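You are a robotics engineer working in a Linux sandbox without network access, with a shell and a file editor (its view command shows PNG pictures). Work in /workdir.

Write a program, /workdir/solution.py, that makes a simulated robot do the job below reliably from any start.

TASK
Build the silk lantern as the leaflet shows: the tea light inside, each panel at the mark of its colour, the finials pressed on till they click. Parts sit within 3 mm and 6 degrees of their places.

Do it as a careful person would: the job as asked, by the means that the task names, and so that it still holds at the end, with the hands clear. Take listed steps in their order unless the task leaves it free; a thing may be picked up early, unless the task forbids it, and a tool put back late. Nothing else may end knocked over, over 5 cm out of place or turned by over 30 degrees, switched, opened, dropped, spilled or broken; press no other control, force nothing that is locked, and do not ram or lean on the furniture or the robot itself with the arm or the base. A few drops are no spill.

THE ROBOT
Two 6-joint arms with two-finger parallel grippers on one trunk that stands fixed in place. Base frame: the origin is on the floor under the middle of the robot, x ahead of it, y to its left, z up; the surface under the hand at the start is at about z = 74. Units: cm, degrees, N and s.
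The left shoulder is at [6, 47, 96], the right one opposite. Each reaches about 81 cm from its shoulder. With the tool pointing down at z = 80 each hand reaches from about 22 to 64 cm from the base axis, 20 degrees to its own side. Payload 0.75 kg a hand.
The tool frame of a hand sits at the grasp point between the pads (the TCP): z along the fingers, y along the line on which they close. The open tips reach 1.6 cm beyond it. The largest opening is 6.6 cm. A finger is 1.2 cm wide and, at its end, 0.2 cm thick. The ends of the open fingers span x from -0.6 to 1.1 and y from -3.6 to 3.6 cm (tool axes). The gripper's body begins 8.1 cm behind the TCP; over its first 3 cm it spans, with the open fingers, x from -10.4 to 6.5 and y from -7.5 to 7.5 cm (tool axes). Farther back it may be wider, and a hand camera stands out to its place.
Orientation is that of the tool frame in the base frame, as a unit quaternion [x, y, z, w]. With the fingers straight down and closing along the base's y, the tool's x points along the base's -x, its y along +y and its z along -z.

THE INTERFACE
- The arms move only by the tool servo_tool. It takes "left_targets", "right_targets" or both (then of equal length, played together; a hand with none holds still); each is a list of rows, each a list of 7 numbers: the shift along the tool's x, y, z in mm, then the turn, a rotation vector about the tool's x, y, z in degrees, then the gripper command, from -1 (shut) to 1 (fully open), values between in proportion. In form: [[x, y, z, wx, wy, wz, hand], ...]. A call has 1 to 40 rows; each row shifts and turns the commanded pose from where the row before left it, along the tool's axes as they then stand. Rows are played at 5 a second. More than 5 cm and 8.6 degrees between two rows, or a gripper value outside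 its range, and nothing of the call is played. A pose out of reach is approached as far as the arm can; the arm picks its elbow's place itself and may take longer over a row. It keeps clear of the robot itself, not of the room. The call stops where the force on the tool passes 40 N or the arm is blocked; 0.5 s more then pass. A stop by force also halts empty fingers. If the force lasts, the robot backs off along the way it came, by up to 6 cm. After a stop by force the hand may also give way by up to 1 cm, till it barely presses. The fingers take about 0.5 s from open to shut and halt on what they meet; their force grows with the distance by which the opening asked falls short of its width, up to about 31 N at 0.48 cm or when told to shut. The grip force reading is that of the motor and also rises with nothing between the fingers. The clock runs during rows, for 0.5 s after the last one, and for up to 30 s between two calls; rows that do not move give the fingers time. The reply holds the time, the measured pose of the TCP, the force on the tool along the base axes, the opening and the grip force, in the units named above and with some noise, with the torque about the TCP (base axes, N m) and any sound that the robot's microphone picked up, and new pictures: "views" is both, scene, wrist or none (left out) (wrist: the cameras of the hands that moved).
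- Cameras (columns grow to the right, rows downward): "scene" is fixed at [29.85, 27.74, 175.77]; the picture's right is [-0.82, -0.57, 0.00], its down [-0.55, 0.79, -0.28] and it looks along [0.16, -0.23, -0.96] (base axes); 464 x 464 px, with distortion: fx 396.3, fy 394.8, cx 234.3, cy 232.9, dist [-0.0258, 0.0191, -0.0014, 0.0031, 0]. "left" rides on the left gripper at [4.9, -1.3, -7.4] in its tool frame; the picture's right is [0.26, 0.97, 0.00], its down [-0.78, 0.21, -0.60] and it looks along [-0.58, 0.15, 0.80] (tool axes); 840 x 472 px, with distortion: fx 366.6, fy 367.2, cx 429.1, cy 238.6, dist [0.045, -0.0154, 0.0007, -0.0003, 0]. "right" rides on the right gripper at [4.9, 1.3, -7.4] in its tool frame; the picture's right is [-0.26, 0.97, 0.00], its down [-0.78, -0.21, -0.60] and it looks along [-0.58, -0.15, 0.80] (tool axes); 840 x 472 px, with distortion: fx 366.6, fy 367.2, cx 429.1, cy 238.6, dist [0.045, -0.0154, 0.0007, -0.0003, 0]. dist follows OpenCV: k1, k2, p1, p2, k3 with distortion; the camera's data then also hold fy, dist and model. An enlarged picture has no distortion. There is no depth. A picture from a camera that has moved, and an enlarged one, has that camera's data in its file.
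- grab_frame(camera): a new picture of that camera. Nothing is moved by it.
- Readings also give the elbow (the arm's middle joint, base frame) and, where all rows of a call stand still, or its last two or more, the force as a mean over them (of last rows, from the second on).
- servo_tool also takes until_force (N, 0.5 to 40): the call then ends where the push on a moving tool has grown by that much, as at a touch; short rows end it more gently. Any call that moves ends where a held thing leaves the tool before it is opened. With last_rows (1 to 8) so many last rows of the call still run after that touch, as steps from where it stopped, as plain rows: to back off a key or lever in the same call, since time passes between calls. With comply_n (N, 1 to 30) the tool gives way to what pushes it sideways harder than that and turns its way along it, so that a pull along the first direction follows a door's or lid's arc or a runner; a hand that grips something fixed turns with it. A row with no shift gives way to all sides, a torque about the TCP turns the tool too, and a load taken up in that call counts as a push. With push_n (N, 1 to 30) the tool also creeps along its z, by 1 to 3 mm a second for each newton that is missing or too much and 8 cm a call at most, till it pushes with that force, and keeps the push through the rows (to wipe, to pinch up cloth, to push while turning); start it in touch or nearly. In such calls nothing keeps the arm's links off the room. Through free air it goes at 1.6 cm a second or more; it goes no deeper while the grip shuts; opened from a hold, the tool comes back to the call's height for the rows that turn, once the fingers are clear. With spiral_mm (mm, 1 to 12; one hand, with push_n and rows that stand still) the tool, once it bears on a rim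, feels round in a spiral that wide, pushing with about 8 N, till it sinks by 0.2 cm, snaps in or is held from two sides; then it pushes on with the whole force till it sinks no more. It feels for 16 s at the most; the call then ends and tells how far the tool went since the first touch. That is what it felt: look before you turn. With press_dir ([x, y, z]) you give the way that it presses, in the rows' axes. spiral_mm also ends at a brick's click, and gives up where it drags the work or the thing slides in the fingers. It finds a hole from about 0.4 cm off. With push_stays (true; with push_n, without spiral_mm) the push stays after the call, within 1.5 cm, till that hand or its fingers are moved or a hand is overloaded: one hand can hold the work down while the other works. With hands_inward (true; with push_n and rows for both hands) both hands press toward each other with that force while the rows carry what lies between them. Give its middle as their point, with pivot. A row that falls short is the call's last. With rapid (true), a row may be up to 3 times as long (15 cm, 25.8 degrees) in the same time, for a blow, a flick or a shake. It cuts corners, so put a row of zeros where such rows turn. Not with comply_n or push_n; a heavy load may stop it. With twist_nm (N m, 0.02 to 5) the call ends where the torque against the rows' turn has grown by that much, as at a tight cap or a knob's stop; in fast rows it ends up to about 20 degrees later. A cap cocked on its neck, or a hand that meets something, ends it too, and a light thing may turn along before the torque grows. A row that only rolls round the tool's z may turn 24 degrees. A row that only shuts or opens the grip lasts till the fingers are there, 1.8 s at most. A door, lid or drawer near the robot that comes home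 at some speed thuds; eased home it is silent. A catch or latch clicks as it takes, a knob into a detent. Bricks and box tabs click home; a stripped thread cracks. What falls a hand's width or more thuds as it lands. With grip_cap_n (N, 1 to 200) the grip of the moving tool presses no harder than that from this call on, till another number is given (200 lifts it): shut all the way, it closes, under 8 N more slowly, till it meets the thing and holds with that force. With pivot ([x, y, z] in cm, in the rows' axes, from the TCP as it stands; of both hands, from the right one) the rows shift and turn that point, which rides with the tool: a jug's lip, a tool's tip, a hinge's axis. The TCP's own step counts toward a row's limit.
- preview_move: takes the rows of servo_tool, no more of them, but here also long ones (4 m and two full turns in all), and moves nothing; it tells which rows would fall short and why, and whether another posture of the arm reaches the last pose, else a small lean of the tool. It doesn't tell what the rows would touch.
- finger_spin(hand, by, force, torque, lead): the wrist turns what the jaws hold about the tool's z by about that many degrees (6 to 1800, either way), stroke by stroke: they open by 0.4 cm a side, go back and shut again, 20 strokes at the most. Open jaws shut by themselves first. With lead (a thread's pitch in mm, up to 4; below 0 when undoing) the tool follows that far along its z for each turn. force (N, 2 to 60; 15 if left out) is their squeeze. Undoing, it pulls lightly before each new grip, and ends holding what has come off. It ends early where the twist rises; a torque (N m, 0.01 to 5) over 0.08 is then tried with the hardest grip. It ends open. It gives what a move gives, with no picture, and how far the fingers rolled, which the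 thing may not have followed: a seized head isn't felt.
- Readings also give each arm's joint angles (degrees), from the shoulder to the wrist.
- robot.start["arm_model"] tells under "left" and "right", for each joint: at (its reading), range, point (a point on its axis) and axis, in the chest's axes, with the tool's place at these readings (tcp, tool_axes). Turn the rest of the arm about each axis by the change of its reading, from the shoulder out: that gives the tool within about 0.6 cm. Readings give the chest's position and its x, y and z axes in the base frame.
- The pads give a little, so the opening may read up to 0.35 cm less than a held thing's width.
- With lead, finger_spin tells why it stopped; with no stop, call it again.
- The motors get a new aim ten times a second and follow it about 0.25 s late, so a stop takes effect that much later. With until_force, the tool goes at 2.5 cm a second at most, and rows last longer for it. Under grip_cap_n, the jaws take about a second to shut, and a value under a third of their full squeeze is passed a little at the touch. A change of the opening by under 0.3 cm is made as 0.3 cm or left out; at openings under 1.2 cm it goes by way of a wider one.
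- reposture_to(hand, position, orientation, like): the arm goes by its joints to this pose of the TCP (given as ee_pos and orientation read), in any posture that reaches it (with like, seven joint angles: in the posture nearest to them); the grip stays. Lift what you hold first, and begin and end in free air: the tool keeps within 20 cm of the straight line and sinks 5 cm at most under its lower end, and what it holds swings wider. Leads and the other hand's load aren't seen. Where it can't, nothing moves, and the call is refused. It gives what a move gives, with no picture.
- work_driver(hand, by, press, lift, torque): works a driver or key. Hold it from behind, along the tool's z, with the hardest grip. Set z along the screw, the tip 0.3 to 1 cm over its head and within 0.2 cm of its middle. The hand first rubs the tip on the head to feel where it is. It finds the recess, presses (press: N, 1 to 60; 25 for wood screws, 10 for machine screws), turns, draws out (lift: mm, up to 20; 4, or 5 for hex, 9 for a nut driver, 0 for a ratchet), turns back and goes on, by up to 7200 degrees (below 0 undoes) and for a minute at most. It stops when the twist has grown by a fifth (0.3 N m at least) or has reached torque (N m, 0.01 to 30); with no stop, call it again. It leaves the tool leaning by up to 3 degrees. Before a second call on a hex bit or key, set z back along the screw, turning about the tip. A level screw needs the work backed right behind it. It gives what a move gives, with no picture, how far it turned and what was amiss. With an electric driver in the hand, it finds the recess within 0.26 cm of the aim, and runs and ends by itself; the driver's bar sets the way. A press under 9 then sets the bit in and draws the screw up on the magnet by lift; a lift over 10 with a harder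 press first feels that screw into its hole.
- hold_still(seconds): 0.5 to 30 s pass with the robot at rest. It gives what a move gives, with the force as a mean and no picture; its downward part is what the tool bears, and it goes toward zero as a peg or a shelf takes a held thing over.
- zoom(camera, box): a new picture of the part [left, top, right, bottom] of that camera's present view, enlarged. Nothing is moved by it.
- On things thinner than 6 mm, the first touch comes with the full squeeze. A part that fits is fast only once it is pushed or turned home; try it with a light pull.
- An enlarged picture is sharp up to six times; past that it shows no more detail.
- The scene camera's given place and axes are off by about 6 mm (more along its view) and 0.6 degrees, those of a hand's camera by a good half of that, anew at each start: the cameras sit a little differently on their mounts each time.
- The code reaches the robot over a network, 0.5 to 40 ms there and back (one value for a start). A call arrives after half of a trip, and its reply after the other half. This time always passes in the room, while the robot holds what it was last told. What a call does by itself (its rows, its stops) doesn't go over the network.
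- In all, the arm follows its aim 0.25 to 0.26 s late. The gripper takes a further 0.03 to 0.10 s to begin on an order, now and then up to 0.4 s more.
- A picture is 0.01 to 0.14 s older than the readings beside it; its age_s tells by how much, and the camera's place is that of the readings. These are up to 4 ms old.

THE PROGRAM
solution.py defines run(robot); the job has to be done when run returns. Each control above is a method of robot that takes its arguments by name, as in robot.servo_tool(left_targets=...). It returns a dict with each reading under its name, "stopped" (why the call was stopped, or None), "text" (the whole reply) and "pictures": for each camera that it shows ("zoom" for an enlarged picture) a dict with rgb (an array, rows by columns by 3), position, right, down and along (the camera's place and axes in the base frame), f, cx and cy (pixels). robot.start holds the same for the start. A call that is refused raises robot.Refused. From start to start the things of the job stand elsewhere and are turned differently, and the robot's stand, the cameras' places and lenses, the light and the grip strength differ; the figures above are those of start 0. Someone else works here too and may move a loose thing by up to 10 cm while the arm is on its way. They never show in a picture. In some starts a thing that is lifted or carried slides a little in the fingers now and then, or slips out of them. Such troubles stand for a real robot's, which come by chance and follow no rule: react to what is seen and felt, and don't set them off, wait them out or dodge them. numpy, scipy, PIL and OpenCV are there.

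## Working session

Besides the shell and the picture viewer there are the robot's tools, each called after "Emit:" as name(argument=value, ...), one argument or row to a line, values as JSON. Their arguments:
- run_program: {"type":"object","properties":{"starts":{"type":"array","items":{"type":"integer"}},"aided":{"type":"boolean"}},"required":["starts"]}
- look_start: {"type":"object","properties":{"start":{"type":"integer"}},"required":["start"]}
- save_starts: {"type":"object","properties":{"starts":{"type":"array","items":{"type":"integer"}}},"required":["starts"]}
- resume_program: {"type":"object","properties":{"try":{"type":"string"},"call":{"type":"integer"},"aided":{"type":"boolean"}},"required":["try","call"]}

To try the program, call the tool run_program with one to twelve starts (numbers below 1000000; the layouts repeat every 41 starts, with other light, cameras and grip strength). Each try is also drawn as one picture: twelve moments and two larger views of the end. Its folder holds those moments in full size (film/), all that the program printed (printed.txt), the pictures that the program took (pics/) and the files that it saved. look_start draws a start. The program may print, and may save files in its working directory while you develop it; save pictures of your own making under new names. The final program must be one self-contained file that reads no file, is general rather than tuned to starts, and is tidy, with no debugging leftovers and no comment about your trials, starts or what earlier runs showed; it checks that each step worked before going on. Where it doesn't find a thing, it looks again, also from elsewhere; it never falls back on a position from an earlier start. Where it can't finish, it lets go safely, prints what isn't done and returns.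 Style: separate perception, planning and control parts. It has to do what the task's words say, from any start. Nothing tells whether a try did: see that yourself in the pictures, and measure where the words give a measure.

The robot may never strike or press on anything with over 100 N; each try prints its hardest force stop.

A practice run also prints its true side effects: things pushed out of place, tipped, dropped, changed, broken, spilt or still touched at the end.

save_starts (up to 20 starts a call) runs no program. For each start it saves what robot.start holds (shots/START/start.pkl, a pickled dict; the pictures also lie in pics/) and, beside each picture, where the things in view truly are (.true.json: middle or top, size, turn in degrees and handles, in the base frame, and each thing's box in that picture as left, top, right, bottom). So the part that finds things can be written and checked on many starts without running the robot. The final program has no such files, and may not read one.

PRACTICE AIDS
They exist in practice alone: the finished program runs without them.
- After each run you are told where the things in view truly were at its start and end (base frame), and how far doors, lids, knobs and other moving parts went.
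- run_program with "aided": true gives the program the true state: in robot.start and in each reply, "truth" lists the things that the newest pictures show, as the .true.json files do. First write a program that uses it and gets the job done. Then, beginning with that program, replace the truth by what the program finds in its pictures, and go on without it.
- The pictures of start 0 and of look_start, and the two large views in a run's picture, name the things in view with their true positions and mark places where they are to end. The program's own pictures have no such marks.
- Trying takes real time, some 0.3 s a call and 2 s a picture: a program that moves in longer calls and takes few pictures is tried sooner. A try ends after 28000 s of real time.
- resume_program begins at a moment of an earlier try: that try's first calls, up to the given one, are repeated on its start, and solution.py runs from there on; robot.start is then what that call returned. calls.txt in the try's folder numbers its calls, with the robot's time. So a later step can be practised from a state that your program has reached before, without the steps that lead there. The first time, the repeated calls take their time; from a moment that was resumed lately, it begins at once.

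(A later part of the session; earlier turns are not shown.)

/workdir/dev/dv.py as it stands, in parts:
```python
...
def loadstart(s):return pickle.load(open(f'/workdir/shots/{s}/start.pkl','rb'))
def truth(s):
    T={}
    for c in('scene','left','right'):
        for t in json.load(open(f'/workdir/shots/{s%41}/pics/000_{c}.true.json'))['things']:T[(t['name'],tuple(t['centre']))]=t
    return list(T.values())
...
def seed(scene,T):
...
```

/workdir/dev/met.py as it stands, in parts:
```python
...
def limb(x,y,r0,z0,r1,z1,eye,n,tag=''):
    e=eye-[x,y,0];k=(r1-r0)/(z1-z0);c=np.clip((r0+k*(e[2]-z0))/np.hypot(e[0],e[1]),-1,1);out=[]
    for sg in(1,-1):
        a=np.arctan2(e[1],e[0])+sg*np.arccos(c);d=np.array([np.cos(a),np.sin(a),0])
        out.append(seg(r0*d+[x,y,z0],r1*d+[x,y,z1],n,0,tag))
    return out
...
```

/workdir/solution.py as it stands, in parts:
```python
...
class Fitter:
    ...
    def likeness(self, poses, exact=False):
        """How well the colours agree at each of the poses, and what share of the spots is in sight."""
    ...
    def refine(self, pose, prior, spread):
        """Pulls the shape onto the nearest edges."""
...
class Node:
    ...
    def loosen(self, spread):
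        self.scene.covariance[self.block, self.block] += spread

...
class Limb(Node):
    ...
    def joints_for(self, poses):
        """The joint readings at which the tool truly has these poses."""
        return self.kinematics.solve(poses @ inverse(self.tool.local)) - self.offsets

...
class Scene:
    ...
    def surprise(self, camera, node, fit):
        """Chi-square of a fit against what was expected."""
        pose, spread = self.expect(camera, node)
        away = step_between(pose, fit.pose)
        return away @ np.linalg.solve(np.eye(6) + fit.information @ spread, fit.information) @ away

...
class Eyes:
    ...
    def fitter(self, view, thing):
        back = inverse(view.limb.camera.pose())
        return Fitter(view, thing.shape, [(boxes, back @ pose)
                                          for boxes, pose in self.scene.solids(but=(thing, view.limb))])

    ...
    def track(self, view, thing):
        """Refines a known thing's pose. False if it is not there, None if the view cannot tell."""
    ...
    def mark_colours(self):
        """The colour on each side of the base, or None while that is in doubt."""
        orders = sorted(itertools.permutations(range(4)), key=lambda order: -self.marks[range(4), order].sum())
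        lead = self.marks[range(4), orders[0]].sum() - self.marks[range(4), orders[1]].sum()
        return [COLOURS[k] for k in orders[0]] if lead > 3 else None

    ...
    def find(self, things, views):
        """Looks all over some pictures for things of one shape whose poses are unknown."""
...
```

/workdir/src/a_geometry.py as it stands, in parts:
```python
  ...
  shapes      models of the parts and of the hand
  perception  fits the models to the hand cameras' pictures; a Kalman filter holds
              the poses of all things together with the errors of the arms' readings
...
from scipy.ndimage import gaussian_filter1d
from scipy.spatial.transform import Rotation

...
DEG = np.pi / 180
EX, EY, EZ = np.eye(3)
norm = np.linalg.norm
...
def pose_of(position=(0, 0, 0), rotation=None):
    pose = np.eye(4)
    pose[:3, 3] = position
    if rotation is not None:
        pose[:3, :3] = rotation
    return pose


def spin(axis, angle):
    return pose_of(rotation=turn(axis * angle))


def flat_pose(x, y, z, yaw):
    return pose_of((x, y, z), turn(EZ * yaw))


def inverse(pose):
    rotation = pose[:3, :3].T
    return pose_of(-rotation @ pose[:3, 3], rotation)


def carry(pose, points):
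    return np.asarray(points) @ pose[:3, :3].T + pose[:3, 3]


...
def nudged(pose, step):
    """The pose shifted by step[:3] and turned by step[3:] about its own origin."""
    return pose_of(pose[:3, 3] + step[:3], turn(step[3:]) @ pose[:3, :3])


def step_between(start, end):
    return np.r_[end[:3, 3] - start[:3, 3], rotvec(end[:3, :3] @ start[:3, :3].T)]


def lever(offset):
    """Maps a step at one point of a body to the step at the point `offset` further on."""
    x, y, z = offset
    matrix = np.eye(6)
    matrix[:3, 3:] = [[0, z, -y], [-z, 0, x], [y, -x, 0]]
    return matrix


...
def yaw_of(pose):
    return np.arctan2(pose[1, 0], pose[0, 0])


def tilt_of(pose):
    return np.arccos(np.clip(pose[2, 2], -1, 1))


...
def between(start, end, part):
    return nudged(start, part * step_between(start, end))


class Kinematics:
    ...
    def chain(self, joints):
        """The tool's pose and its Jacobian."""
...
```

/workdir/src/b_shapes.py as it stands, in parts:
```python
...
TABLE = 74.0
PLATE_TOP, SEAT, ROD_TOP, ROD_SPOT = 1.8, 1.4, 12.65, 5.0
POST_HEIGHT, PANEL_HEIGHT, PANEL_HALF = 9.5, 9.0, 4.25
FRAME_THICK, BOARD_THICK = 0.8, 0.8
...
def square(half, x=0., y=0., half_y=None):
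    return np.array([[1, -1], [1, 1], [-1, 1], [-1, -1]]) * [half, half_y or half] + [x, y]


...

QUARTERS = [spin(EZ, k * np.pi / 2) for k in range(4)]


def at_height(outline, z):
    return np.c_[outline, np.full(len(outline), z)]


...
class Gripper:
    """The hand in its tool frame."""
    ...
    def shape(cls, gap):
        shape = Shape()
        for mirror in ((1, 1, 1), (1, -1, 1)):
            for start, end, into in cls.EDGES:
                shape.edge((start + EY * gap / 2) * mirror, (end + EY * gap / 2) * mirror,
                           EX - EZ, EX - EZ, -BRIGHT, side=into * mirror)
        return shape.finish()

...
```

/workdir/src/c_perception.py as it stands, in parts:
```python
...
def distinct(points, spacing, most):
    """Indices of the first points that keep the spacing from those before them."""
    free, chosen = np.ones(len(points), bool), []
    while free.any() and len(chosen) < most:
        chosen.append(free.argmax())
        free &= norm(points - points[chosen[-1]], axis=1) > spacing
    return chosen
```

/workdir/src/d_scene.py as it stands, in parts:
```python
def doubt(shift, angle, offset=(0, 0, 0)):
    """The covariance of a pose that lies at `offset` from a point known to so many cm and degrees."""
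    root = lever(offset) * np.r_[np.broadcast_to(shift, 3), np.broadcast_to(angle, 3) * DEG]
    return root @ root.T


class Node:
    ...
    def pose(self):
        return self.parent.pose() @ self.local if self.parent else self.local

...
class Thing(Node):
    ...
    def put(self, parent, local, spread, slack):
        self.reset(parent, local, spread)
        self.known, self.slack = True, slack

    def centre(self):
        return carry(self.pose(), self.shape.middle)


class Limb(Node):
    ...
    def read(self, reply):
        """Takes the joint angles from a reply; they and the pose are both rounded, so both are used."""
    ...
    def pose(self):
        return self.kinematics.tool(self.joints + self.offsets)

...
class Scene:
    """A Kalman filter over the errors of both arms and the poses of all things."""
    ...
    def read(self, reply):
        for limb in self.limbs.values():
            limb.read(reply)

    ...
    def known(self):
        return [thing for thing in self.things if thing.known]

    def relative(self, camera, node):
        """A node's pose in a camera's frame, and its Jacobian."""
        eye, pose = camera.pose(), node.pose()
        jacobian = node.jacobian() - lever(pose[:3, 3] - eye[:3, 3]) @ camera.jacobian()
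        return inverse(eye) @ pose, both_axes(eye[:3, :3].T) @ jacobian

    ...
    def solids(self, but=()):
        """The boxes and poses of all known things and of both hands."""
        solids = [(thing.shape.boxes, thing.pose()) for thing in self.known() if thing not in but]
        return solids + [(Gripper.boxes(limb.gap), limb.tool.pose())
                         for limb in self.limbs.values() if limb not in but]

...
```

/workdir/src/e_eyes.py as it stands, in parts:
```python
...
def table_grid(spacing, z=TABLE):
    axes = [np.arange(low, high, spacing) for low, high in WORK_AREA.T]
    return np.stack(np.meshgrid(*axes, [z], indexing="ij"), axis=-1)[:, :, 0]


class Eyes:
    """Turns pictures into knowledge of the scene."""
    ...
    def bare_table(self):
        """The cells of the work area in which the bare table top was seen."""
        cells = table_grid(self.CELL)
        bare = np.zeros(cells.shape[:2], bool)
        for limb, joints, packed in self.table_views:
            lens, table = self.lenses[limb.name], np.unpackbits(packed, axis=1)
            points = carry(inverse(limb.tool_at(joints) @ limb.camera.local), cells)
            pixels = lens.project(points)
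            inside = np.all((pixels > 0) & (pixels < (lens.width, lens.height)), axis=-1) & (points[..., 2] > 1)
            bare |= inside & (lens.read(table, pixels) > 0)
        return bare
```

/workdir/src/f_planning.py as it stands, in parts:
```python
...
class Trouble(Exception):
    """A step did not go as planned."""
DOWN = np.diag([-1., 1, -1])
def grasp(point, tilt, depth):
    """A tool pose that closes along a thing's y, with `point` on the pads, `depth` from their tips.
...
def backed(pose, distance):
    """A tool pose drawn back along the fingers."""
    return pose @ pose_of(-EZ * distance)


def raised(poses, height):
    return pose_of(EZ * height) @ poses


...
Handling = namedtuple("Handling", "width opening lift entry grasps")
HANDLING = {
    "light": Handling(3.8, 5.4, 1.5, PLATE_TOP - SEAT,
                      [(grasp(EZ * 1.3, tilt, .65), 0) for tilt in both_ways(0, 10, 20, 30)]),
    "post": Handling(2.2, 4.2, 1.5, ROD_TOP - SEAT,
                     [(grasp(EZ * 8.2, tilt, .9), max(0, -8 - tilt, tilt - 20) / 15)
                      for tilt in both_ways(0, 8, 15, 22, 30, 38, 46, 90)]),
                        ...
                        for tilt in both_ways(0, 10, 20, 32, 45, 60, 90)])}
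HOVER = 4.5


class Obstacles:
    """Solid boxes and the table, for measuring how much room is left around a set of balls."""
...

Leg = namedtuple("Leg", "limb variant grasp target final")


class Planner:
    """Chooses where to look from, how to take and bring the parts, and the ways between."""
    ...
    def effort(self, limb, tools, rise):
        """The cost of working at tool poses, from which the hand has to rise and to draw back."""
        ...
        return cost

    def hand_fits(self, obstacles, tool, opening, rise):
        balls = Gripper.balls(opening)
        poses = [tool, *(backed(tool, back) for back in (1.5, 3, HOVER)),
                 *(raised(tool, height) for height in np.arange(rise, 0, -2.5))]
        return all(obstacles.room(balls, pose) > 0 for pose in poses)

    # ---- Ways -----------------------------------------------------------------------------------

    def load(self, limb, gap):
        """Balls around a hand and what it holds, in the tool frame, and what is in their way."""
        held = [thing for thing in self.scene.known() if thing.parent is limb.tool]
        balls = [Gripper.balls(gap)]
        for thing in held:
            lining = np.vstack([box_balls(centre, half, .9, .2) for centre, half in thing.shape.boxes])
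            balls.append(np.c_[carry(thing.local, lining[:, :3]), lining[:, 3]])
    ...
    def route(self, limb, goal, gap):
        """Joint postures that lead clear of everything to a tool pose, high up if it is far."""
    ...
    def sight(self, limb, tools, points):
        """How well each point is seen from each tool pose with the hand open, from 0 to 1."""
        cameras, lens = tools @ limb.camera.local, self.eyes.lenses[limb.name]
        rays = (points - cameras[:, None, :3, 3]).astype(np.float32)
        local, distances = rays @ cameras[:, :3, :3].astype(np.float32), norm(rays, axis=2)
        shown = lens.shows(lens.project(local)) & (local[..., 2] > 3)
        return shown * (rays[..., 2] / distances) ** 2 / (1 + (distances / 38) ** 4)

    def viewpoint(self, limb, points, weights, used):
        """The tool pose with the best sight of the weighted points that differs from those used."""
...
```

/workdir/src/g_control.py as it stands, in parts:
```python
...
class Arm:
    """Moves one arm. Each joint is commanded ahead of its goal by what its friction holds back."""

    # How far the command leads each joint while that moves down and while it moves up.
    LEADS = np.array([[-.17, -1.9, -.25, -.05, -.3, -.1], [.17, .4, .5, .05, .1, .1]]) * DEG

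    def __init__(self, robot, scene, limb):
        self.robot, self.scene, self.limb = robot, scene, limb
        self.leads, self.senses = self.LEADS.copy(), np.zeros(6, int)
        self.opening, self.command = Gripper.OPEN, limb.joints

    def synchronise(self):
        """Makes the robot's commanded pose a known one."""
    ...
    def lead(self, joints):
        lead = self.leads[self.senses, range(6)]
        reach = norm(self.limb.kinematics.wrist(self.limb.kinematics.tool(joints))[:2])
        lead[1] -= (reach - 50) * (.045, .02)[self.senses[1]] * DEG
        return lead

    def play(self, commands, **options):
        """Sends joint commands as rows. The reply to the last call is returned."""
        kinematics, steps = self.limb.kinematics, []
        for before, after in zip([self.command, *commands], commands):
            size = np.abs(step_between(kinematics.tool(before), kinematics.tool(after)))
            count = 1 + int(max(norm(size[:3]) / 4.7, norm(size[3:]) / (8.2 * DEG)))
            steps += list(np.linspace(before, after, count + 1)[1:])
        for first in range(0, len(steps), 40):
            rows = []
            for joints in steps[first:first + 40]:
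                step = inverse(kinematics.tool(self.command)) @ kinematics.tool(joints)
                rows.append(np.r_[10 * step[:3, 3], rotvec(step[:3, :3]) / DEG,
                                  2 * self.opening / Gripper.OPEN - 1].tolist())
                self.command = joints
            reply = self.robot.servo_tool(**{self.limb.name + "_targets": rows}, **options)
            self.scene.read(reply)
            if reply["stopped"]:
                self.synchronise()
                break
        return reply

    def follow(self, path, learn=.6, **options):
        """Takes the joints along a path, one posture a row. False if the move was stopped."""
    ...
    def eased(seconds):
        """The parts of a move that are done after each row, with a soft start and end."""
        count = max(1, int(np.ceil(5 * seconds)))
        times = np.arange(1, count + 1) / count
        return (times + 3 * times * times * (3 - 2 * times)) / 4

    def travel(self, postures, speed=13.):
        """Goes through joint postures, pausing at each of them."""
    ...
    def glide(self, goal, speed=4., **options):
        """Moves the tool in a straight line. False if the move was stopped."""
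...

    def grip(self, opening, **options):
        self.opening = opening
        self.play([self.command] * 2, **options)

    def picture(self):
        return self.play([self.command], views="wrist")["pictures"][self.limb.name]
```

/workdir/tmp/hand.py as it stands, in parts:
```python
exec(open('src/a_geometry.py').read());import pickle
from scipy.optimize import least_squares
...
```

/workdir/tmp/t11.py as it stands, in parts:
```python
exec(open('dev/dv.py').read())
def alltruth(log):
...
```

```bash
cd /workdir; python - <<'EOF'
p='src/f_planning.py';s=open(p).read()
s=s.replace('''Leg = namedtuple("Leg", "limb variant grasp target final")
''','''# One carry: the arm, the turn under which the thing is taken, the grasp, the pose to bring it to,
# which of the goals that is (None for a stop on the way), and the cost of all that is still to do.
Leg = namedtuple("Leg", "limb variant grasp target goal cost")
''')
s=s.replace('''    # ---- Ways ---''','''    # ---- Carrying -------------------------------------------------------------------------------

    def room_on_table(self, but):
        """For each cell of the table, the distance to the nearest one that may not be bare."""
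        cells, bare = table_grid(self.eyes.CELL), self.eyes.bare_table()
        for thing in sorted(self.scene.known(), key=lambda thing: thing is not but):
            if thing.parent is None:
                outline = (carry(thing.pose(), thing.shape.point)[:, 1::-1] - cells[0, 0, 1::-1]) / self.eyes.CELL
                hull = cv2.convexHull(np.round(outline).astype(np.int32))
                cv2.fillConvexPoly(bare, hull, int(thing is but))
                if thing is but:
                    cv2.polylines(bare, [hull], True, 1, 5)
        return cells, cv2.distanceTransform(np.pad(bare, 1), cv2.DIST_L2, 5)[1:-1, 1:-1] * self.eyes.CELL

    def stops(self, thing):
        """Poses on the bare table at which a thing can be set down to be taken anew."""
        if thing.kind == "panel":
            return []
        cells, room = self.room_on_table(thing)
        points = cells[room > 2 + np.abs(thing.shape.point[:, :2]).max() * 1.4]
        reaches = np.array([norm((points - limb.kinematics.shoulder)[:, :2], axis=1) for limb in self.scene.limbs.values()])
        points = points[np.argsort(np.abs(reaches.min(axis=0) - 47) + .15 * norm(points - thing.centre(), axis=1))]
        yaws = [0] if thing.shape.round else np.arange(3) * np.pi / 6
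        return [flat_pose(*point, yaw) for point in points[distinct(points, 7, 14)] for yaw in yaws]

    def carrying(self, thing, goals, direct=False):
        """The next leg of the best way to bring a thing to one of the goal poses."""
        scene, handling, symmetries = self.scene, HANDLING[thing.kind], thing.shape.symmetries
        limbs, holder = list(scene.limbs.values()), scene.holder(thing)
        grasps, handicaps = map(list, zip(*handling.grasps))
        if holder:
            grasps.append(inverse(thing.local))
            handicaps.append(handicaps[np.argmin([norm(each - grasps[-1]) for each in grasps[:-1]])])
        places = np.array([thing.pose(), *goals, *([] if direct else self.stops(thing))])
        is_goal = (np.arange(len(places)) > 0) & (np.arange(len(places)) <= len(goals))
        rises = np.where(is_goal, handling.entry + APPROACH, handling.lift)
        tools = (places[:, None] @ symmetries)[:, :, None] @ np.array(grasps)
        costs = np.array([[self.effort(limb, *place) for place in zip(tools, rises)] for limb in limbs])
        costs[:, is_goal] += handicaps
        if holder:
            costs[..., -1][[limb is not holder for limb in limbs]] = costs[:, 0] = np.inf
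            costs[limbs.index(holder), 0, 0, -1] = 0
        obstacles, cleared = Obstacles(scene.solids(but=(thing, *limbs))), set()
        while True:
            least = costs.min(axis=2)
            legs = (least[:, :, None] + least[:, None]).transpose(1, 2, 0, 3).reshape(len(places), len(places), -1)
            to_go, prices = np.where(is_goal, 0, np.inf), legs.min(axis=2)
            for _ in range(2):
                to_go = np.where(is_goal, 0, self.RELAY + np.min(prices + to_go, axis=1))
            to_go[0] = np.inf
            cost, here, ends = np.min(prices[0] + to_go), 0, []
            if not np.isfinite(cost):
                raise Trouble(f"no way to bring the {thing.name} to its place")
            while not is_goal[here]:
                there = np.argmin(prices[here] + to_go)
                arm, hold = divmod(legs[here, there].argmin(), len(grasps))
                ends += [(arm, place, costs[arm, place, :, hold].argmin(), hold) for place in (here, there)]
                here = there
            for end in ends[bool(holder):]:
                if end not in cleared and not self.hand_fits(obstacles, tools[end[1:]], handling.opening, rises[end[1]]):
                    costs[:, end[1], end[2], end[3]] = np.inf
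                    break
                cleared.add(end)
            else:
                (arm, _, variant, hold), (_, place, turned, _) = ends[:2]
                return Leg(limbs[arm], symmetries[variant], grasps[hold], places[place] @ symmetries[turned],
                           place - 1 if is_goal[place] else None, cost)

    # ---- Ways ---''')
s=s.replace("HOVER = 4.5\n","HOVER, APPROACH = 4.5, 2.\n")
open(p,'w').write(s)
p='src/d_scene.py';s=open(p).read()
s=s.replace('''    def relative(self''','''    def holder(self, thing):
        return next((limb for limb in self.limbs.values() if thing.known and thing.parent is limb.tool), None)

    def relative(self''')
open(p,'w').write(s)
p='src/e_eyes.py';s=open(p).read()
s=s.replace("bare = np.zeros(cells.shape[:2], bool)","bare = np.zeros(cells.shape[:2], np.uint8)")
open(p,'w').write(s)
EOF
cat > tmp/t14.py <<'EOF'
exec(open('dev/dv.py').read())
# feasibility of all transfers with the base at a given place
def fake(sc,E,T):
    cells=table_grid(E.CELL);E.bare_table=lambda:((cells[...,0]>27)&(cells[...,0]<68)).astype(np.uint8)
for s in range(int(sys.argv[1]),41,int(sys.argv[2])):
    d=loadstart(s);sc=Scene(d);E=Eyes(sc);P=Planner(sc,E);T=truth(s);seed(sc,T);fake(sc,E,T);b=sc.base.local.copy();out=[];t0=time.time()
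    if not sc.base.known:print(s,'no base');continue
    if sys.argv[3]=='1':sc.base.local=flat_pose(36,b[1,3]*.5,74,20*DEG)
    B=sc.base.local
    def go(th,goals):
        try:
            leg=P.carrying(th,[B@g for g in goals]);tl=np.degrees(np.arccos(-leg.grasp[2,2]));return leg.cost,'%s%.0f%s:%.1f'%(leg.limb.name[0],tl,'R' if leg.goal is None else '',leg.cost)
        except Trouble:return 99,'XX'
    rods=[q@pose_of((5,5,SEAT)) for q in QUARTERS];rods.sort(key=lambda r:-norm((B@r)[:2,3]-(6,-47)));posts=[p for p in sc.posts if p.known]
    for r in rods[:len(posts)]:
        c=[go(p,[r]) for p in posts];k=np.argmin([x[0] for x in c]);out.append(c[k][1]);posts.pop(k).put(sc.base,r,doubt(.1,1),None)
    out.append('|')
    for (n,p),q in zip(sc.panels.items(),QUARTERS):
        if p.known:g=q@pose_of((5,0,SEAT))@spin(EZ,np.pi/2);out.append(go(p,[g])[1]);p.put(sc.base,g,doubt(.1,1),None)
    out.append('|')
    if sc.frame.known:g=pose_of(EZ*10.9);out.append(go(sc.frame,[g])[1]);sc.frame.put(sc.base,g,doubt(.1,1),None)
    fins=[p for p in sc.finials if p.known];out.append('|')
    for r in rods[:len(fins)]:
        r=raised(r,10.3);c=[go(p,[r]) for p in fins];k=np.argmin([x[0] for x in c]);out.append(c[k][1]);fins.pop(k).put(sc.base,r,doubt(.1,1),None)
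    print(s,b[:2,3].round(),*out,'%.0fs'%(time.time()-t0),flush=True)
EOF
(timeout 500 python tmp/t14.py 0 2 1 > tmp/o1.txt 2>&1 & timeout 500 python tmp/t14.py 1 2 1 > tmp/o2.txt 2>&1; wait); cat tmp/o1.txt tmp/o2.txt
```

```text
0 [48. -1.] r22:1.8 r8:0.3 r8:0.2 r8:0.3 | l0:0.3 l0:0.0 l0:0.1 XX | r0:0.0 | r20:1.0 r0:0.2 r0:0.1 1s
2 [47.  6.] r38:4.6 r15:0.6 r15:0.6 r8:0.3 | l0:0.0 l0:0.0 l0:0.0 l20:2.1 | r0:0.1 | r20:1.5 r10:0.3 r10:0.4 1s
4 [50. -2.] r22:1.5 r8:0.2 r0:0.1 r0:0.1 | l0:0.5 l0:0.0 l0:0.1 XX | r0:0.0 | r20:1.0 r0:0.1 r0:0.1 r0:0.0 2s
6 [45.  6.] r38:4.6 r15:0.6 r15:0.6 r8:0.4 | l0:0.0 l0:0.0 l0:0.0 l20:2.2 | r0:0.1 | r20:1.4 r10:0.3 r10:0.4 2s
8 [49. -2.] r22:1.5 r8:0.2 r0:0.1 r0:0.1 | l0:0.4 l0:0.0 l0:0.1 XX | r0:0.0 | r20:1.0 r0:0.1 r0:0.1 r0:0.1 2s
10 [54.  4.] r30:3.1 r15:0.6 r8:0.4 r8:0.3 | l0:0.0 l0:0.0 l0:0.0 l30:3.4 | r0:0.0 | r20:1.2 r10:0.3 r10:0.3 r0:0.2 2s
12 [50. -2.] r22:1.4 r8:0.2 r8:0.3 r8:0.4 | l0:0.6 l0:0.1 l0:0.3 XX | r0:0.0 | r10:0.8 r0:0.1 r0:0.2 r0:0.2 2s
14 [48.  1.] r30:2.8 r8:0.4 r8:0.4 r15:0.8 | l0:0.1 l0:0.0 l0:0.1 XX | r0:0.0 | r20:1.1 r10:0.3 r0:0.3 r10:0.4 1s
16 [48.  7.] r38:4.6 r15:0.7 r15:0.6 r8:0.4 | l0:0.0 l0:0.0 l0:0.0 l20:1.3 | r0:0.1 | r32:2.4 r10:0.3 r10:0.3 r0:0.1 2s
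18 [50. -0.] r22:2.1 r8:0.3 r8:0.2 r0:0.1 | l0:0.2 l0:0.0 l0:0.1 XX | r0:0.0 | r20:1.0 r0:0.2 r0:0.1 1s
20 [47.  3.] r30:2.9 r8:0.5 r8:0.3 r8:0.3 | l0:0.1 l0:0.0 l0:0.0 l40:4.5 | r0:0.0 | r20:1.0 r10:0.3 r0:0.1 r0:0.1 2s
22 [44. 12.] l38:4.9 r22:1.4 r22:1.4 r22:1.5 | l0:0.0 l0:0.0 l0:0.0 l0:0.2 | r0:0.1 | r32:2.5 r10:0.7 r10:0.4 r10:0.4 2s
24 [54.  9.] r8R:4.8 r22:1.4 r22:1.5 r30:3.3 | l0:0.0 l0:0.0 l0:0.0 l0:0.8 | r0:0.1 | r32:2.5 r20:1.2 1s
26 [38.  2.] r30:2.8 r8:0.4 r8:0.2 r0:0.1 | l0:0.1 l0:0.0 l0:0.0 XX | r0:0.0 | r20:1.0 r10:0.3 r0:0.1 r0:0.0 2s
28 [41.  2.] r30:2.8 r8:0.3 r8:0.2 r0:0.1 | l0:0.1 l0:0.0 l0:0.0 XX | r0:0.0 | r20:1.0 r10:0.3 r0:0.1 r0:0.0 2s
30 [45. -1.] r22:1.6 r8:0.3 r0:0.2 r0:0.2 | l0:0.3 l0:0.0 l0:0.1 XX | r0:0.0 | r20:1.0 r0:0.2 r0:0.2 r0:0.2 2s
32 [38. 10.] r0R:4.8 r22:1.3 r15:0.9 r15:0.7 | l0:0.0 l0:0.0 l0:0.0 l0:0.4 | r0:0.1 | r32:2.4 r10:0.5 r10:0.4 r0:0.3 2s
34 [44.  2.] r30:2.8 r8:0.4 r8:0.4 r8:0.4 | l0:0.1 l0:0.0 l0:0.1 XX | r0:0.0 | r20:1.1 r10:0.3 r0:0.3 r0:0.3 2s
36 [44. 12.] r8R:5.4 r22:2.1 r30:3.0 r46:7.3 | l0:0.0 l0:0.0 l0:0.0 l0:0.3 | r0:0.2 | r32:2.5 r10:0.9 r10:0.8 r20:1.3 2s
38 [54. 13.] r8R:4.8 r22:1.8 r22:1.7 r38:5.1 | l0:0.0 l0:0.0 l0:0.0 l0:0.4 | r0:0.3 | r32:2.5 r20:1.0 r10:1.0 r10:0.9 2s
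40 [56. -3.] r22:1.4 r8:0.2 r0:0.2 r8:0.4 | l10:0.8 l0:0.0 l0:0.2 XX | r0:0.0 | r10:0.6 r0:0.1 r0:0.2 r0:0.2 2s
1 [47.  2.] r30:2.8 r8:0.4 r8:0.3 r0:0.1 | l0:0.1 l0:0.0 l0:0.0 XX | r0:0.0 | r20:1.0 r10:0.3 r0:0.1 2s
3 [33. 13.] l30:3.1 r22:1.4 r22:1.4 r8:0.3 | l0:0.0 l0:0.0 l0:0.0 l0:0.1 | r0:0.2 | r32:2.5 r20:1.0 r10:0.5 r0:0.1 2s
5 [44. 13.] l22:1.5 r22:1.5 r22:1.5 r22:1.6 | l0:0.0 l0:0.0 l0:0.0 l0:0.1 | r0:0.3 | r32:2.5 r20:1.0 r10:0.6 r0:0.2 2s
7 [45.  0.] r22:2.2 r8:0.3 r8:0.3 r8:0.4 | l0:0.2 l0:0.0 l0:0.2 XX | r0:0.0 | r20:1.0 r0:0.3 r0:0.2 r0:0.2 2s
9 [50.  6.] r38:4.6 r15:0.7 r15:0.7 r22:1.5 | l0:0.0 l0:0.0 l0:0.1 l20:2.1 | r0:0.0 | r20:1.5 r10:0.4 1s
11 [52.  2.] r30:2.8 r8:0.4 r8:0.3 r8:0.3 | l0:0.1 l0:0.0 l0:0.0 XX | r0:0.0 | r20:1.0 r10:0.3 r0:0.2 r0:0.2 2s
13 [39.  9.] r38:5.2 r15:1.2 r15:0.8 r8:0.4 | l0:0.0 l0:0.0 l0:0.0 l0:0.6 | r0:0.1 | r32:2.4 r10:0.4 r10:0.4 r0:0.2 2s
15 [47.  1.] r30:2.8 r8:0.3 r8:0.3 r8:0.3 | l0:0.1 l0:0.0 l0:0.1 XX | r0:0.0 | r20:1.0 r10:0.3 1s
17 [45.  0.] r22:2.2 r8:0.3 r8:0.2 r0:0.1 | l0:0.2 l0:0.0 l0:0.1 XX | r0:0.0 | r20:1.0 r0:0.2 r0:0.1 r0:0.1 2s
19 [52.  3.] r30:3.0 r15:0.6 r8:0.3 r8:0.3 | l0:0.1 l0:0.0 l0:0.0 l40:4.1 | r0:0.0 | r20:1.1 r10:0.3 r0:0.2 r0:0.1 2s
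21 [40.  4.] r30:3.3 r15:0.6 r8:0.4 r8:0.4 | l0:0.0 l0:0.0 l0:0.0 l30:2.8 | r0:0.0 | r20:1.2 r10:0.3 r10:0.3 r0:0.3 2s
23 [43.  6.] r38:4.6 r15:0.7 r15:0.7 r15:1.2 | l0:0.0 l0:0.0 l0:0.1 l20:2.5 | r0:0.0 | 1s
25 [48. 12.] l30:3.1 r22:1.4 r22:1.4 r15:0.9 | l0:0.0 l0:0.0 l0:0.0 l0:0.1 | r0:0.2 | r32:2.5 r10:0.9 r10:0.5 r0:0.2 2s
27 [54. 11.] r8R:4.9 r22:1.5 r22:1.5 r38:5.2 | l0:0.0 l0:0.0 l0:0.0 l0:0.4 | r0:0.1 | r32:2.5 r10:0.7 r10:0.5 r10:0.5 2s
29 [47.  9.] l30:3.1 r15:1.2 r15:0.8 r8:0.3 | l0:0.0 l0:0.0 l0:0.0 l0:0.6 | r0:0.1 | r32:2.4 r10:0.4 r10:0.3 1s
31 [48. 11.] l22:1.7 r22:1.3 r22:1.4 r22:1.9 | l0:0.0 l0:0.0 l0:0.0 l0:0.2 | r0:0.1 | r32:2.4 r10:0.7 r10:0.4 r0:0.3 2s
33 [48. -3.] r22:1.4 r8:0.2 r0:0.2 r8:0.3 | l10:0.8 l0:0.1 l0:0.6 XX | r0:0.0 | r10:0.6 r0:0.1 r0:0.3 1s
35 [44. -2.] r22:1.5 r8:0.2 r0:0.1 r0:0.0 | l0:0.5 l0:0.0 l0:0.1 XX | r0:0.0 | r20:1.0 r0:0.1 r0:0.1 r0:0.0 2s
37 [57. -4.] r22:1.3 r8:0.2 r8:0.5 r15:0.8 | l10:0.8 l0:0.2 XX XX | r0:0.0 | r10:0.5 r0:0.3 r10:0.4 r20:1.4 2s
39 [57. 11.] r0R:4.5 r22:1.4 r15:1.3 r22:2.2 | l0:0.0 l0:0.0 l0:0.0 l0:0.5 | r0:0.1 | r32:2.4 r10:0.7 r10:0.6 r20:1.2 2s
```

```bash
cd /workdir; python - <<'EOF'
p='src/a_geometry.py';s=open(p).read()
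s=s.replace("from scipy.spatial.transform","from scipy.optimize import lsq_linear\nfrom scipy.spatial.transform")
open(p,'w').write(s)

p='src/b_shapes.py';s=open(p).read()
s=s.replace('''def at_height(''','''# Where the parts belong, in the frame of the base.
SEATS = {"light": [pose_of(EZ * SEAT)],
         "post": [quarter @ pose_of((ROD_SPOT, ROD_SPOT, SEAT)) for quarter in QUARTERS],
         "panel": [quarter @ flat_pose(ROD_SPOT, 0, SEAT, np.pi / 2) for quarter in QUARTERS],
         "frame": [pose_of(EZ * (SEAT + POST_HEIGHT))],
         "finial": [quarter @ pose_of((ROD_SPOT, ROD_SPOT, SEAT + POST_HEIGHT + FRAME_THICK))
                    for quarter in QUARTERS]}


def at_height(''').replace("for k in range(4)]\n\n\n# Where","for k in range(4)]\n\n# Where")
open(p,'w').write(s)

p='src/f_planning.py';s=open(p).read()
s=s.replace('''HANDLING = {
''','''HANDLING = {
    "base": Handling(.6, 2.6, 1., 0,
                     [(flat_pose(ROD_SPOT, ROD_SPOT, 0, k * np.pi / 4) @ grasp(EZ * z, tilt, .6), z / 4)
                      for z in (9, 12.2) for k in range(8) for tilt in (-25, 0, 15, 30, 45)]),
''')
s=s.replace('''    # ---- Ways ---''','''    def awkwardness(self, bases):
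        """For poses of the base, what it would cost to put the posts and the panels in."""
        total = 0
        for things in (self.scene.posts, list(self.scene.panels.values())):
            loose = [thing for thing in things if thing.known and thing.parent is not self.scene.base]
            if loose:
                kind, middle = loose[0].kind, np.mean([thing.centre() for thing in loose], axis=0)
                limb = min(self.scene.limbs.values(), key=lambda limb: norm(limb.kinematics.shoulder - middle))
                grasps, handicaps = map(np.array, zip(*HANDLING[kind].grasps))
                seats = np.array(SEATS[kind])[:, None] @ loose[0].shape.symmetries[:4]
                total += np.array([np.minimum((self.effort(limb, base @ seats[:, :, None] @ grasps, HANDLING[kind].entry + APPROACH)
                                               + handicaps).min(axis=(1, 2)), 20).sum() for base in bases])
        return total + np.zeros(len(bases))

    def sliding(self):
        """How to slide the base to where the arms reach all of it well; None if it is there already."""
        scene, base, handling = self.scene, self.scene.base, HANDLING["base"]
        start, (cells, room) = base.pose(), self.room_on_table(base)
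        rim = at_height(np.vstack([np.linspace(a, b, 8) for a, b in zip(square(7.4), np.roll(square(7.4), 1, 0))]), 0)

        def space(pose):
            index = np.round((carry(pose, rim) - cells[0, 0])[:, :2] / self.eyes.CELL).astype(int)
            return room[tuple(np.clip(index, 0, np.array(room.shape) - 1).T)].min()

        points = cells[::3, ::3][room[::3, ::3] > 8]
        points = points[np.argsort(points[:, 0] + 1.2 * np.abs(points[:, 1]))[:60]]
        sites = [flat_pose(*point, yaw_of(start) + yaw * DEG) for point in points for yaw in range(-45, 46, 15)]
        sites = [site for site in sites if space(site) > 1.4
                 and all(space(between(start, site, part)) > .9 for part in np.linspace(0, 1, 12))]
        costs = self.awkwardness(sites) + [1 / space(site) + norm(step_between(start, site)[3:]) for site in sites]
        present = self.awkwardness([start])[0]
        grasps, handicaps = map(np.array, zip(*handling.grasps))
        holds, obstacles = base.shape.symmetries[:, None] @ grasps, Obstacles(scene.solids(but=scene.limbs.values()))
        for k in np.argsort(costs)[:20]:
            if costs[k] > present - 1.5:
                break
            way = np.array([between(start, sites[k], part) for part in (0, .5, 1)])
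            trailing = (start @ holds)[..., :2, 3] @ (start - sites[k])[:2, 3] / norm((start - sites[k])[:2, 3] + 1e-6)
            prices = np.array([self.effort(limb, way[:, None, None] @ holds, HOVER).max(axis=0) + handicaps + trailing / 10
                               for limb in scene.limbs.values()])
            for arm, variant, hold in zip(*np.unravel_index(np.argsort(prices, axis=None), prices.shape)):
                if np.isfinite(prices[arm, variant, hold]) and self.hand_fits(obstacles, start @ holds[variant, hold], handling.opening, 0):
                    return Leg(list(scene.limbs.values())[arm], np.eye(4), holds[variant, hold], sites[k], None, costs[k])
        return None

    # ---- Ways ---''')
open(p,'w').write(s)

p='src/g_control.py';s=open(p).read()
s=s.replace("LEADS = np.array([[-.17, -1.9, -.25, -.05, -.3, -.1], [.17, .4, .5, .05, .1, .1]]) * DEG","LEADS = np.array([[-.18, -2.3, -.6, -.07, -.27, -.1], [.18, 0, .3, .07, .2, .1]]) * DEG")
s=s.replace("lead[1] -= (reach - 50) * (.045, .02)[self.senses[1]] * DEG","lead[1] -= (reach - 50) * (.045, .015)[self.senses[1]] * DEG")
s=s.replace('''    def grip(self''','''    def creep(self, node, step):
        """Moves what rides with the tool by a small step; shoulder and elbow do not turn back."""
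        limb, weights = self.limb, np.array([10, 10, 1.5, 60, 60, 60])
        tool, jacobian = limb.kinematics.chain(limb.joints + limb.offsets)
        bounds = np.outer((-1., 1.), np.ones(6))
        bounds[1 - self.senses[1:3], (1, 2)] = 0
        change = lsq_linear(weights[:, None] * lever((node.pose() - tool)[:3, 3]) @ jacobian, weights * step, bounds).x
        if not self.follow([limb.joints + part * change for part in (.5, 1)]):
            raise Trouble("the hand met something")

    def settle(self, node, goal, tolerance):
        """Brings what rides with the tool to a little above a pose, in steps that all go down.

        Friction lets each step end a little off, so steps are made until one ends well.
        The height that is left is returned.
        """
        for attempt in range(18):
            error = step_between(node.pose(), goal)
            height, miss = -error[2], norm(error[:2]) + 2 * norm(error[3:])
            self.note("settle", np.r_[error[:3] * 10, error[3:] / DEG].round(1), self.senses)
            if miss < tolerance * (1 + attempt / 12) and -.05 < height < 1.1:
                return height
            if height < .3:
                self.glide(raised(goal, 2.) @ inverse(node.pose()) @ self.limb.tool.pose())
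                self.glide(raised(goal, 1.3) @ inverse(node.pose()) @ self.limb.tool.pose())
            else:
                self.creep(node, error + np.r_[0, 0, np.clip(height - .3, .1, 1.), 0, 0, 0])
        raise Trouble("the hand does not settle")

    def stroke(self, depth, speed=1., **options):
        """Moves the command straight down, and tells how far the tool has followed."""
        limb, start = self.limb, self.limb.tool.pose()
        count = 1 + int(abs(depth) / speed * 5)
        path = limb.joints_for(np.array([raised(start, -depth * k / count) for k in range(1, count + 1)]))
        self.play(self.command + path - limb.joints, **options)
        return (start - limb.tool.pose())[2, 3]

    def note(self, *words):
        pass

    def grip(self''')
s=s.replace('''            self.scene.read(reply)
            if reply["stopped"]:''','''            self.scene.read(reply)
            self.clicked |= "click" in reply["text"].lower()
            if reply["stopped"]:''')
s=s.replace("self.opening, self.command = Gripper.OPEN, limb.joints","self.opening, self.command, self.clicked = Gripper.OPEN, limb.joints, False")
open(p,'w').write(s)
EOF
cat > src/h_task.py <<'EOF'


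# =============================================================================
# Task
# =============================================================================

class Builder:
    """Does the job. What is to be done next always follows from what is known of the scene."""

    def __init__(self, robot):
        self.scene = Scene(robot.start)
        self.eyes = Eyes(self.scene)
        self.planner = Planner(self.scene, self.eyes)
        self.arms = {limb: Arm(robot, self.scene, limb) for limb in self.scene.limbs.values()}
        self.views, self.parked = [], set()
        for limb, arm in self.arms.items():
            self.eyes.view(limb, robot.start["pictures"][limb.name])
        for arm in self.arms.values():
            arm.synchronise()

    def note(self, *words):
        pass

    # ---- Moving and looking ---------------------------------------------------------------------

    def go(self, limb, goal):
        """Takes a hand to a pose by a clear way, once the other hand is aside."""
        for other in self.arms:
            if other is not limb:
                self.park(other)
        self.parked.discard(limb)
        self.arms[limb].travel(self.planner.route(limb, goal, limb.gap))

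    def park(self, limb):
        if limb not in self.parked:
            aside = pose_of((30, 44 * limb.kinematics.side, 102), DOWN)
            self.arms[limb].travel(self.planner.route(limb, aside, limb.gap))
            self.parked.add(limb)

    def snap(self, limb):
        self.views = [*self.views[-11:], self.eyes.view(limb, self.arms[limb].picture())]
        return self.views[-1]

    def look(self, limb, *things):
        """Takes a picture and refines the poses of things; one that is not there is forgotten."""
        view = self.snap(limb)
        verdicts = [self.eyes.track(view, thing) for thing in things]
        for thing, verdict in zip(things, verdicts):
            if verdict is False:
                thing.known, self.views = False, [view]
                raise Trouble(f"the {thing.name} is not where it was")
        return verdicts

    def search(self, things):
        """Looks around until all of these things are found."""
        scene, planner = self.scene, self.planner
        points = table_grid(2., TABLE + 3).reshape(-1, 3)
        prior = np.exp(-((points[:, 0] - 46) / 22) ** 4 - ((points[:, 1] + 2) / 44) ** 4)
        unseen, hunches, limbs = np.ones(len(points)), [], list(self.arms)
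        for attempt in range(8):
            missing = [thing for thing in things if not thing.known]
            if not missing:
                return
            limbs.sort(key=lambda limb: limb in self.parked)
            interest = prior * (1 - .9 * self.eyes.bare_table()[::4, ::4].ravel())
            for hunch in hunches:
                interest += 10 * np.exp(-(norm((points - hunch)[:, :2], axis=1) / 2.5) ** 2) / np.sqrt(unseen + .01)
            for limb in limbs:
                own = interest / (1 + np.exp(-(points[:, 1] * limb.kinematics.side + 6) / 4))
                if hunches and own @ unseen < .3 * interest @ unseen:
                    continue
                self.arms[limb].grip(Gripper.OPEN)
                for _ in range(2 if attempt else 4):
                    tool = planner.viewpoint(limb, points, own * unseen, self.views)[0]
                    self.go(limb, tool)
                    self.snap(limb)
                    unseen *= 1 - .65 * planner.sight(limb, tool[None], points)[0]
            hunches = []
            for shape in dict.fromkeys(thing.shape for thing in missing):
                hunches += self.eyes.find([thing for thing in missing if thing.shape is shape], self.views)
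            self.note("search", attempt, [thing.name for thing in things if not thing.known], np.round(hunches))
        raise Trouble("not found: " + ", ".join(thing.name for thing in things if not thing.known))

    # ---- Taking and letting go ------------------------------------------------------------------

    def close_in(self, thing, leg):
        """Brings the open fingers around a thing, looking at it on the way, and shuts them."""
        limb, arm, handling = leg.limb, self.arms[leg.limb], HANDLING[thing.kind]
        hold = leg.variant @ leg.grasp
        planned = thing.pose() @ hold
        arm.grip(handling.opening)
        self.go(limb, backed(planned, HOVER))
        for ahead in (backed(hold, 1.5), hold):
            self.look(limb, thing)
            drift = step_between(planned, thing.pose() @ hold)
            self.note("drift", drift[:3].round(2), (drift[3:] / DEG).round(1))
            if norm(drift[:3]) > 1.2 or norm(drift[3:]) > 12 * DEG:
                arm.glide(backed(planned, HOVER))
                raise Trouble(f"the {thing.name} lies otherwise than it seemed")
            if not arm.glide(raised(thing.pose() @ ahead, .7)):
                raise Trouble("the hand met something")
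        for _ in range(3):
            error = step_between(limb.tool.pose(), thing.pose() @ hold)
            self.note("close", np.r_[error[:3] * 10, error[3:] / DEG].round(1))
            if error[2] > -.12:
                break
            arm.creep(limb.tool, error)
        arm.grip(0)
        self.note("gap", limb.gap)
        if not -.5 < limb.gap - handling.width < .35:
            self.let_go(limb, handling.opening)
            thing.loosen(thing.slack)
            raise Trouble(f"the fingers missed the {thing.name}")

    def let_go(self, limb, opening):
        arm = self.arms[limb]
        arm.grip(opening)
        arm.glide(backed(limb.tool.pose(), HOVER), speed=6)

    def take(self, thing, leg):
        limb = leg.limb
        self.close_in(thing, leg)
        local = inverse(limb.tool.pose()) @ thing.pose() @ leg.variant
        pads = pose_of((Gripper.PAD_MIDDLE, 0, Gripper.TIP - .7))
        squared = inverse(leg.grasp)
        error = step_between(pads, local @ inverse(squared) @ pads)
        self.note("held", np.r_[error[:3] * 10, error[3:] / DEG].round(1))
        local = nudged(pads, error * (1, 0, 1, 0, 1, 0)) @ inverse(pads) @ squared
        offset = (local - pads)[:3, 3]
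        thing.put(limb.tool, local, doubt((.1, .03, .1), (1, 2, 1), offset), doubt((.3, .03, .4), (2, 8, 2), offset))
        self.views = []
        self.arms[limb].glide(raised(limb.tool.pose(), HANDLING[thing.kind].lift + .5), speed=3)
        self.check_hold(thing, limb)

    def check_hold(self, thing, limb):
        if limb.gap < HANDLING[thing.kind].width - .5:
            thing.known = False
            raise Trouble(f"the {thing.name} has slipped out of the fingers")

    def slide_base(self, leg):
        base, limb, arm = self.scene.base, leg.limb, self.arms[leg.limb]
        self.close_in(base, leg)
        start = base.pose()
        hold = inverse(start) @ limb.tool.pose()
        seconds = 1 + norm(step_between(start, leg.target)[:3]) / 3
        tools = [raised(between(start, leg.target, part), .3) @ hold for part in (0, 0, *arm.eased(seconds))]
        arm.follow(limb.joints_for(np.array(tools)))
        arm.glide(leg.target @ hold)
        moved = limb.tool.pose() @ inverse(hold)
        moved = flat_pose(*moved[:2, 3], start[2, 3], yaw_of(moved))
        base.put(None, moved, doubt((.3, .3, .02), (.1, .1, 8), (moved - limb.tool.pose())[:3, 3] * (1, 1, 0)), base.slack)
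        self.views = []
        self.let_go(limb, Gripper.OPEN)
        self.look(limb, base)
        self.note("slid", step_between(leg.target, base.pose()))
EOF
cat > dev/rec.py <<'EOF'

import pickle, time, os, io, traceback
class Recorder:
    """Development wrapper: logs every call with its pictures."""
    def __init__(s,robot):
        s.r=robot; s.Refused=robot.Refused; s.start=robot.start; s.log=[]; s.keep('start',{},robot.start); s.t0=time.time(); s.inside=0; s.first=0; s.npic=0
    def keep(s,name,kw,rep):
        d={k:v for k,v in rep.items() if k!='pictures'}
        d['pictures']={c:{**{k:v for k,v in p.items() if k!='rgb'},'png':cv2.imencode('.png',p['rgb'][:,:,::-1],[cv2.IMWRITE_PNG_COMPRESSION,1])[1]} for c,p in rep.get('pictures',{}).items()}
        s.log.append((name,kw,d)); s.last=d
    def __getattr__(s,name):
        def call(**kw):
            t=time.time(); rep=getattr(s.r,name)(**kw); rep['real']=time.time()-t; s.inside+=rep['real']; s.keep(name,kw,rep); s.npic+=len(rep.get('pictures',{}))
            if rep.get('stopped'):say('STOPPED',rep['stopped'])
            extra=[l for l in rep['text'].split('\n') if not l.startswith(('t:','left','right','chest'))]
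            if extra:say('TEXT',*extra)
            return rep
        return call
    def count(s):return s.first+len(s.log)-1
    def save(s):
        pickle.dump(s.log,open('log.pkl','wb')); print('calls',s.count(),'pictures',s.npic,'t',s.last.get('t'),'real %.0f s, in calls %.0f s'%(time.time()-s.t0,s.inside))
REC=[None]
def say(*w):
    r=REC[0]
    with open('notes.txt','a') as f:print('%d t%s'%(r.count(),r.last.get('t')) if r else '',*[np.array2string(x,precision=2,suppress_small=True,max_line_width=200).replace('\n','') if isinstance(x,np.ndarray) else round(float(x),2) if isinstance(x,float) else x for x in w],file=f)
class Saver(pickle.Pickler):
    def persistent_id(s,o):
        if isinstance(o,Recorder):return ('robot',)
        if isinstance(o,type) and globals().get(o.__name__) is o and o is not Rotation:return ('class',o.__name__)
    def reducer_override(s,o):
        if type(o).__name__=='View':
            d={k:v for k,v in vars(o).items() if k not in('linear','distances')};d['distances']=None
            return copyreg.__newobj__,(type(o),),d
        return NotImplemented
import copyreg
class Loader(pickle.Unpickler):
    def persistent_load(s,p):return REC[0] if p[0]=='robot' else globals()[p[1]]
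def checkpoint(b,tag):
    n=REC[0].count();say('CHECKPOINT',tag)
    with open('state_%d.pkl'%n,'wb') as f:Saver(f).dump(b)
def restore(path):
    b=Loader(open(path,'rb')).load()
    for v in [*b.views,*b.eyes.lenses.values()]:v.linear=(65535*(np.arange(256)/255)**2.2).astype(np.uint16)[v.rgb]
    if REC[0]:REC[0].first=int(path.split('_')[-1][:-4])
    return b
def overlay(eyes,view,thing,fitter,fit):
    if not getattr(eyes,'tracing',0):return
    sc=eyes.scene;cam=view.limb.camera
    if not hasattr(view,'canvas'):view.canvas=view.rgb[:,:,::-1].copy();view.number=REC[0].count()
    if fit:
        fitter.refine(fit.pose,fit.pose,np.eye(6)*1e-10)
        for p,h in zip(*fitter.debug[:2]):cv2.circle(view.canvas,tuple(np.round(p*16).astype(int).tolist()),12,(0,255,0) if h>.4 else (0,0,255),-1,cv2.LINE_AA,4)
        e=step_between(thing.pose(),cam.pose()@fit.pose)
        say('  fit',thing.name,'m %.2f seen %.0f like %.2f sur %.0f'%(fit.matched,fit.seen,fitter.likeness(fit.pose[None],True)[0][0],sc.surprise(cam,thing,fit)),np.r_[e[:3]*10,e[3:]/DEG].round(1))
    else:say('  fit',thing.name,'none')
    cv2.imwrite('fit_%04d.jpg'%view.number,view.canvas)
def hooks():
    Builder.note=Arm.note=lambda s,*w:say(*w);Eyes.note=overlay;track=Eyes.track
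    def traced(s,*a,**k):
        s.tracing=1
        try:return track(s,*a,**k)
        finally:s.tracing=0
    Eyes.track=traced
def truth_of(name):
    return [t for t in REC[0].last.get('truth',[]) if name in t['name']]
EOF
cat > tmp/exp8.py <<'EOF'

def run(robot):
    r=REC[0]=Recorder(robot);hooks()
    try:
        b=Builder(r);sc=b.scene
        b.search([sc.base,sc.frame,*sc.panels.values(),sc.light,*sc.posts,*sc.finials,*sc.boards])
        for t in sc.things:say(t.name,t.centre().round(1),round(tilt_of(t.pose())/DEG))
        say(b.eyes.mark_colours());checkpoint(b,'survey')
        cv2.imwrite('bare.png',b.planner.room_on_table(sc.base)[1]*20)
        leg=b.planner.sliding()
        if leg:
            say('slide',leg.limb.name,leg.target[:2,3],(yaw_of(leg.target)-yaw_of(sc.base.pose()))/DEG,leg.cost,leg.grasp[:3,3]);b.slide_base(leg)
        checkpoint(b,'slid')
        for l in b.arms:b.park(l)
    except Exception:traceback.print_exc(file=open('notes.txt','a'));print('EXC')
    finally:r.save()
EOF
cat src/*.py dev/rec.py tmp/exp8.py > solution.py; python -c "import solution"
```

```text
(no output)
```

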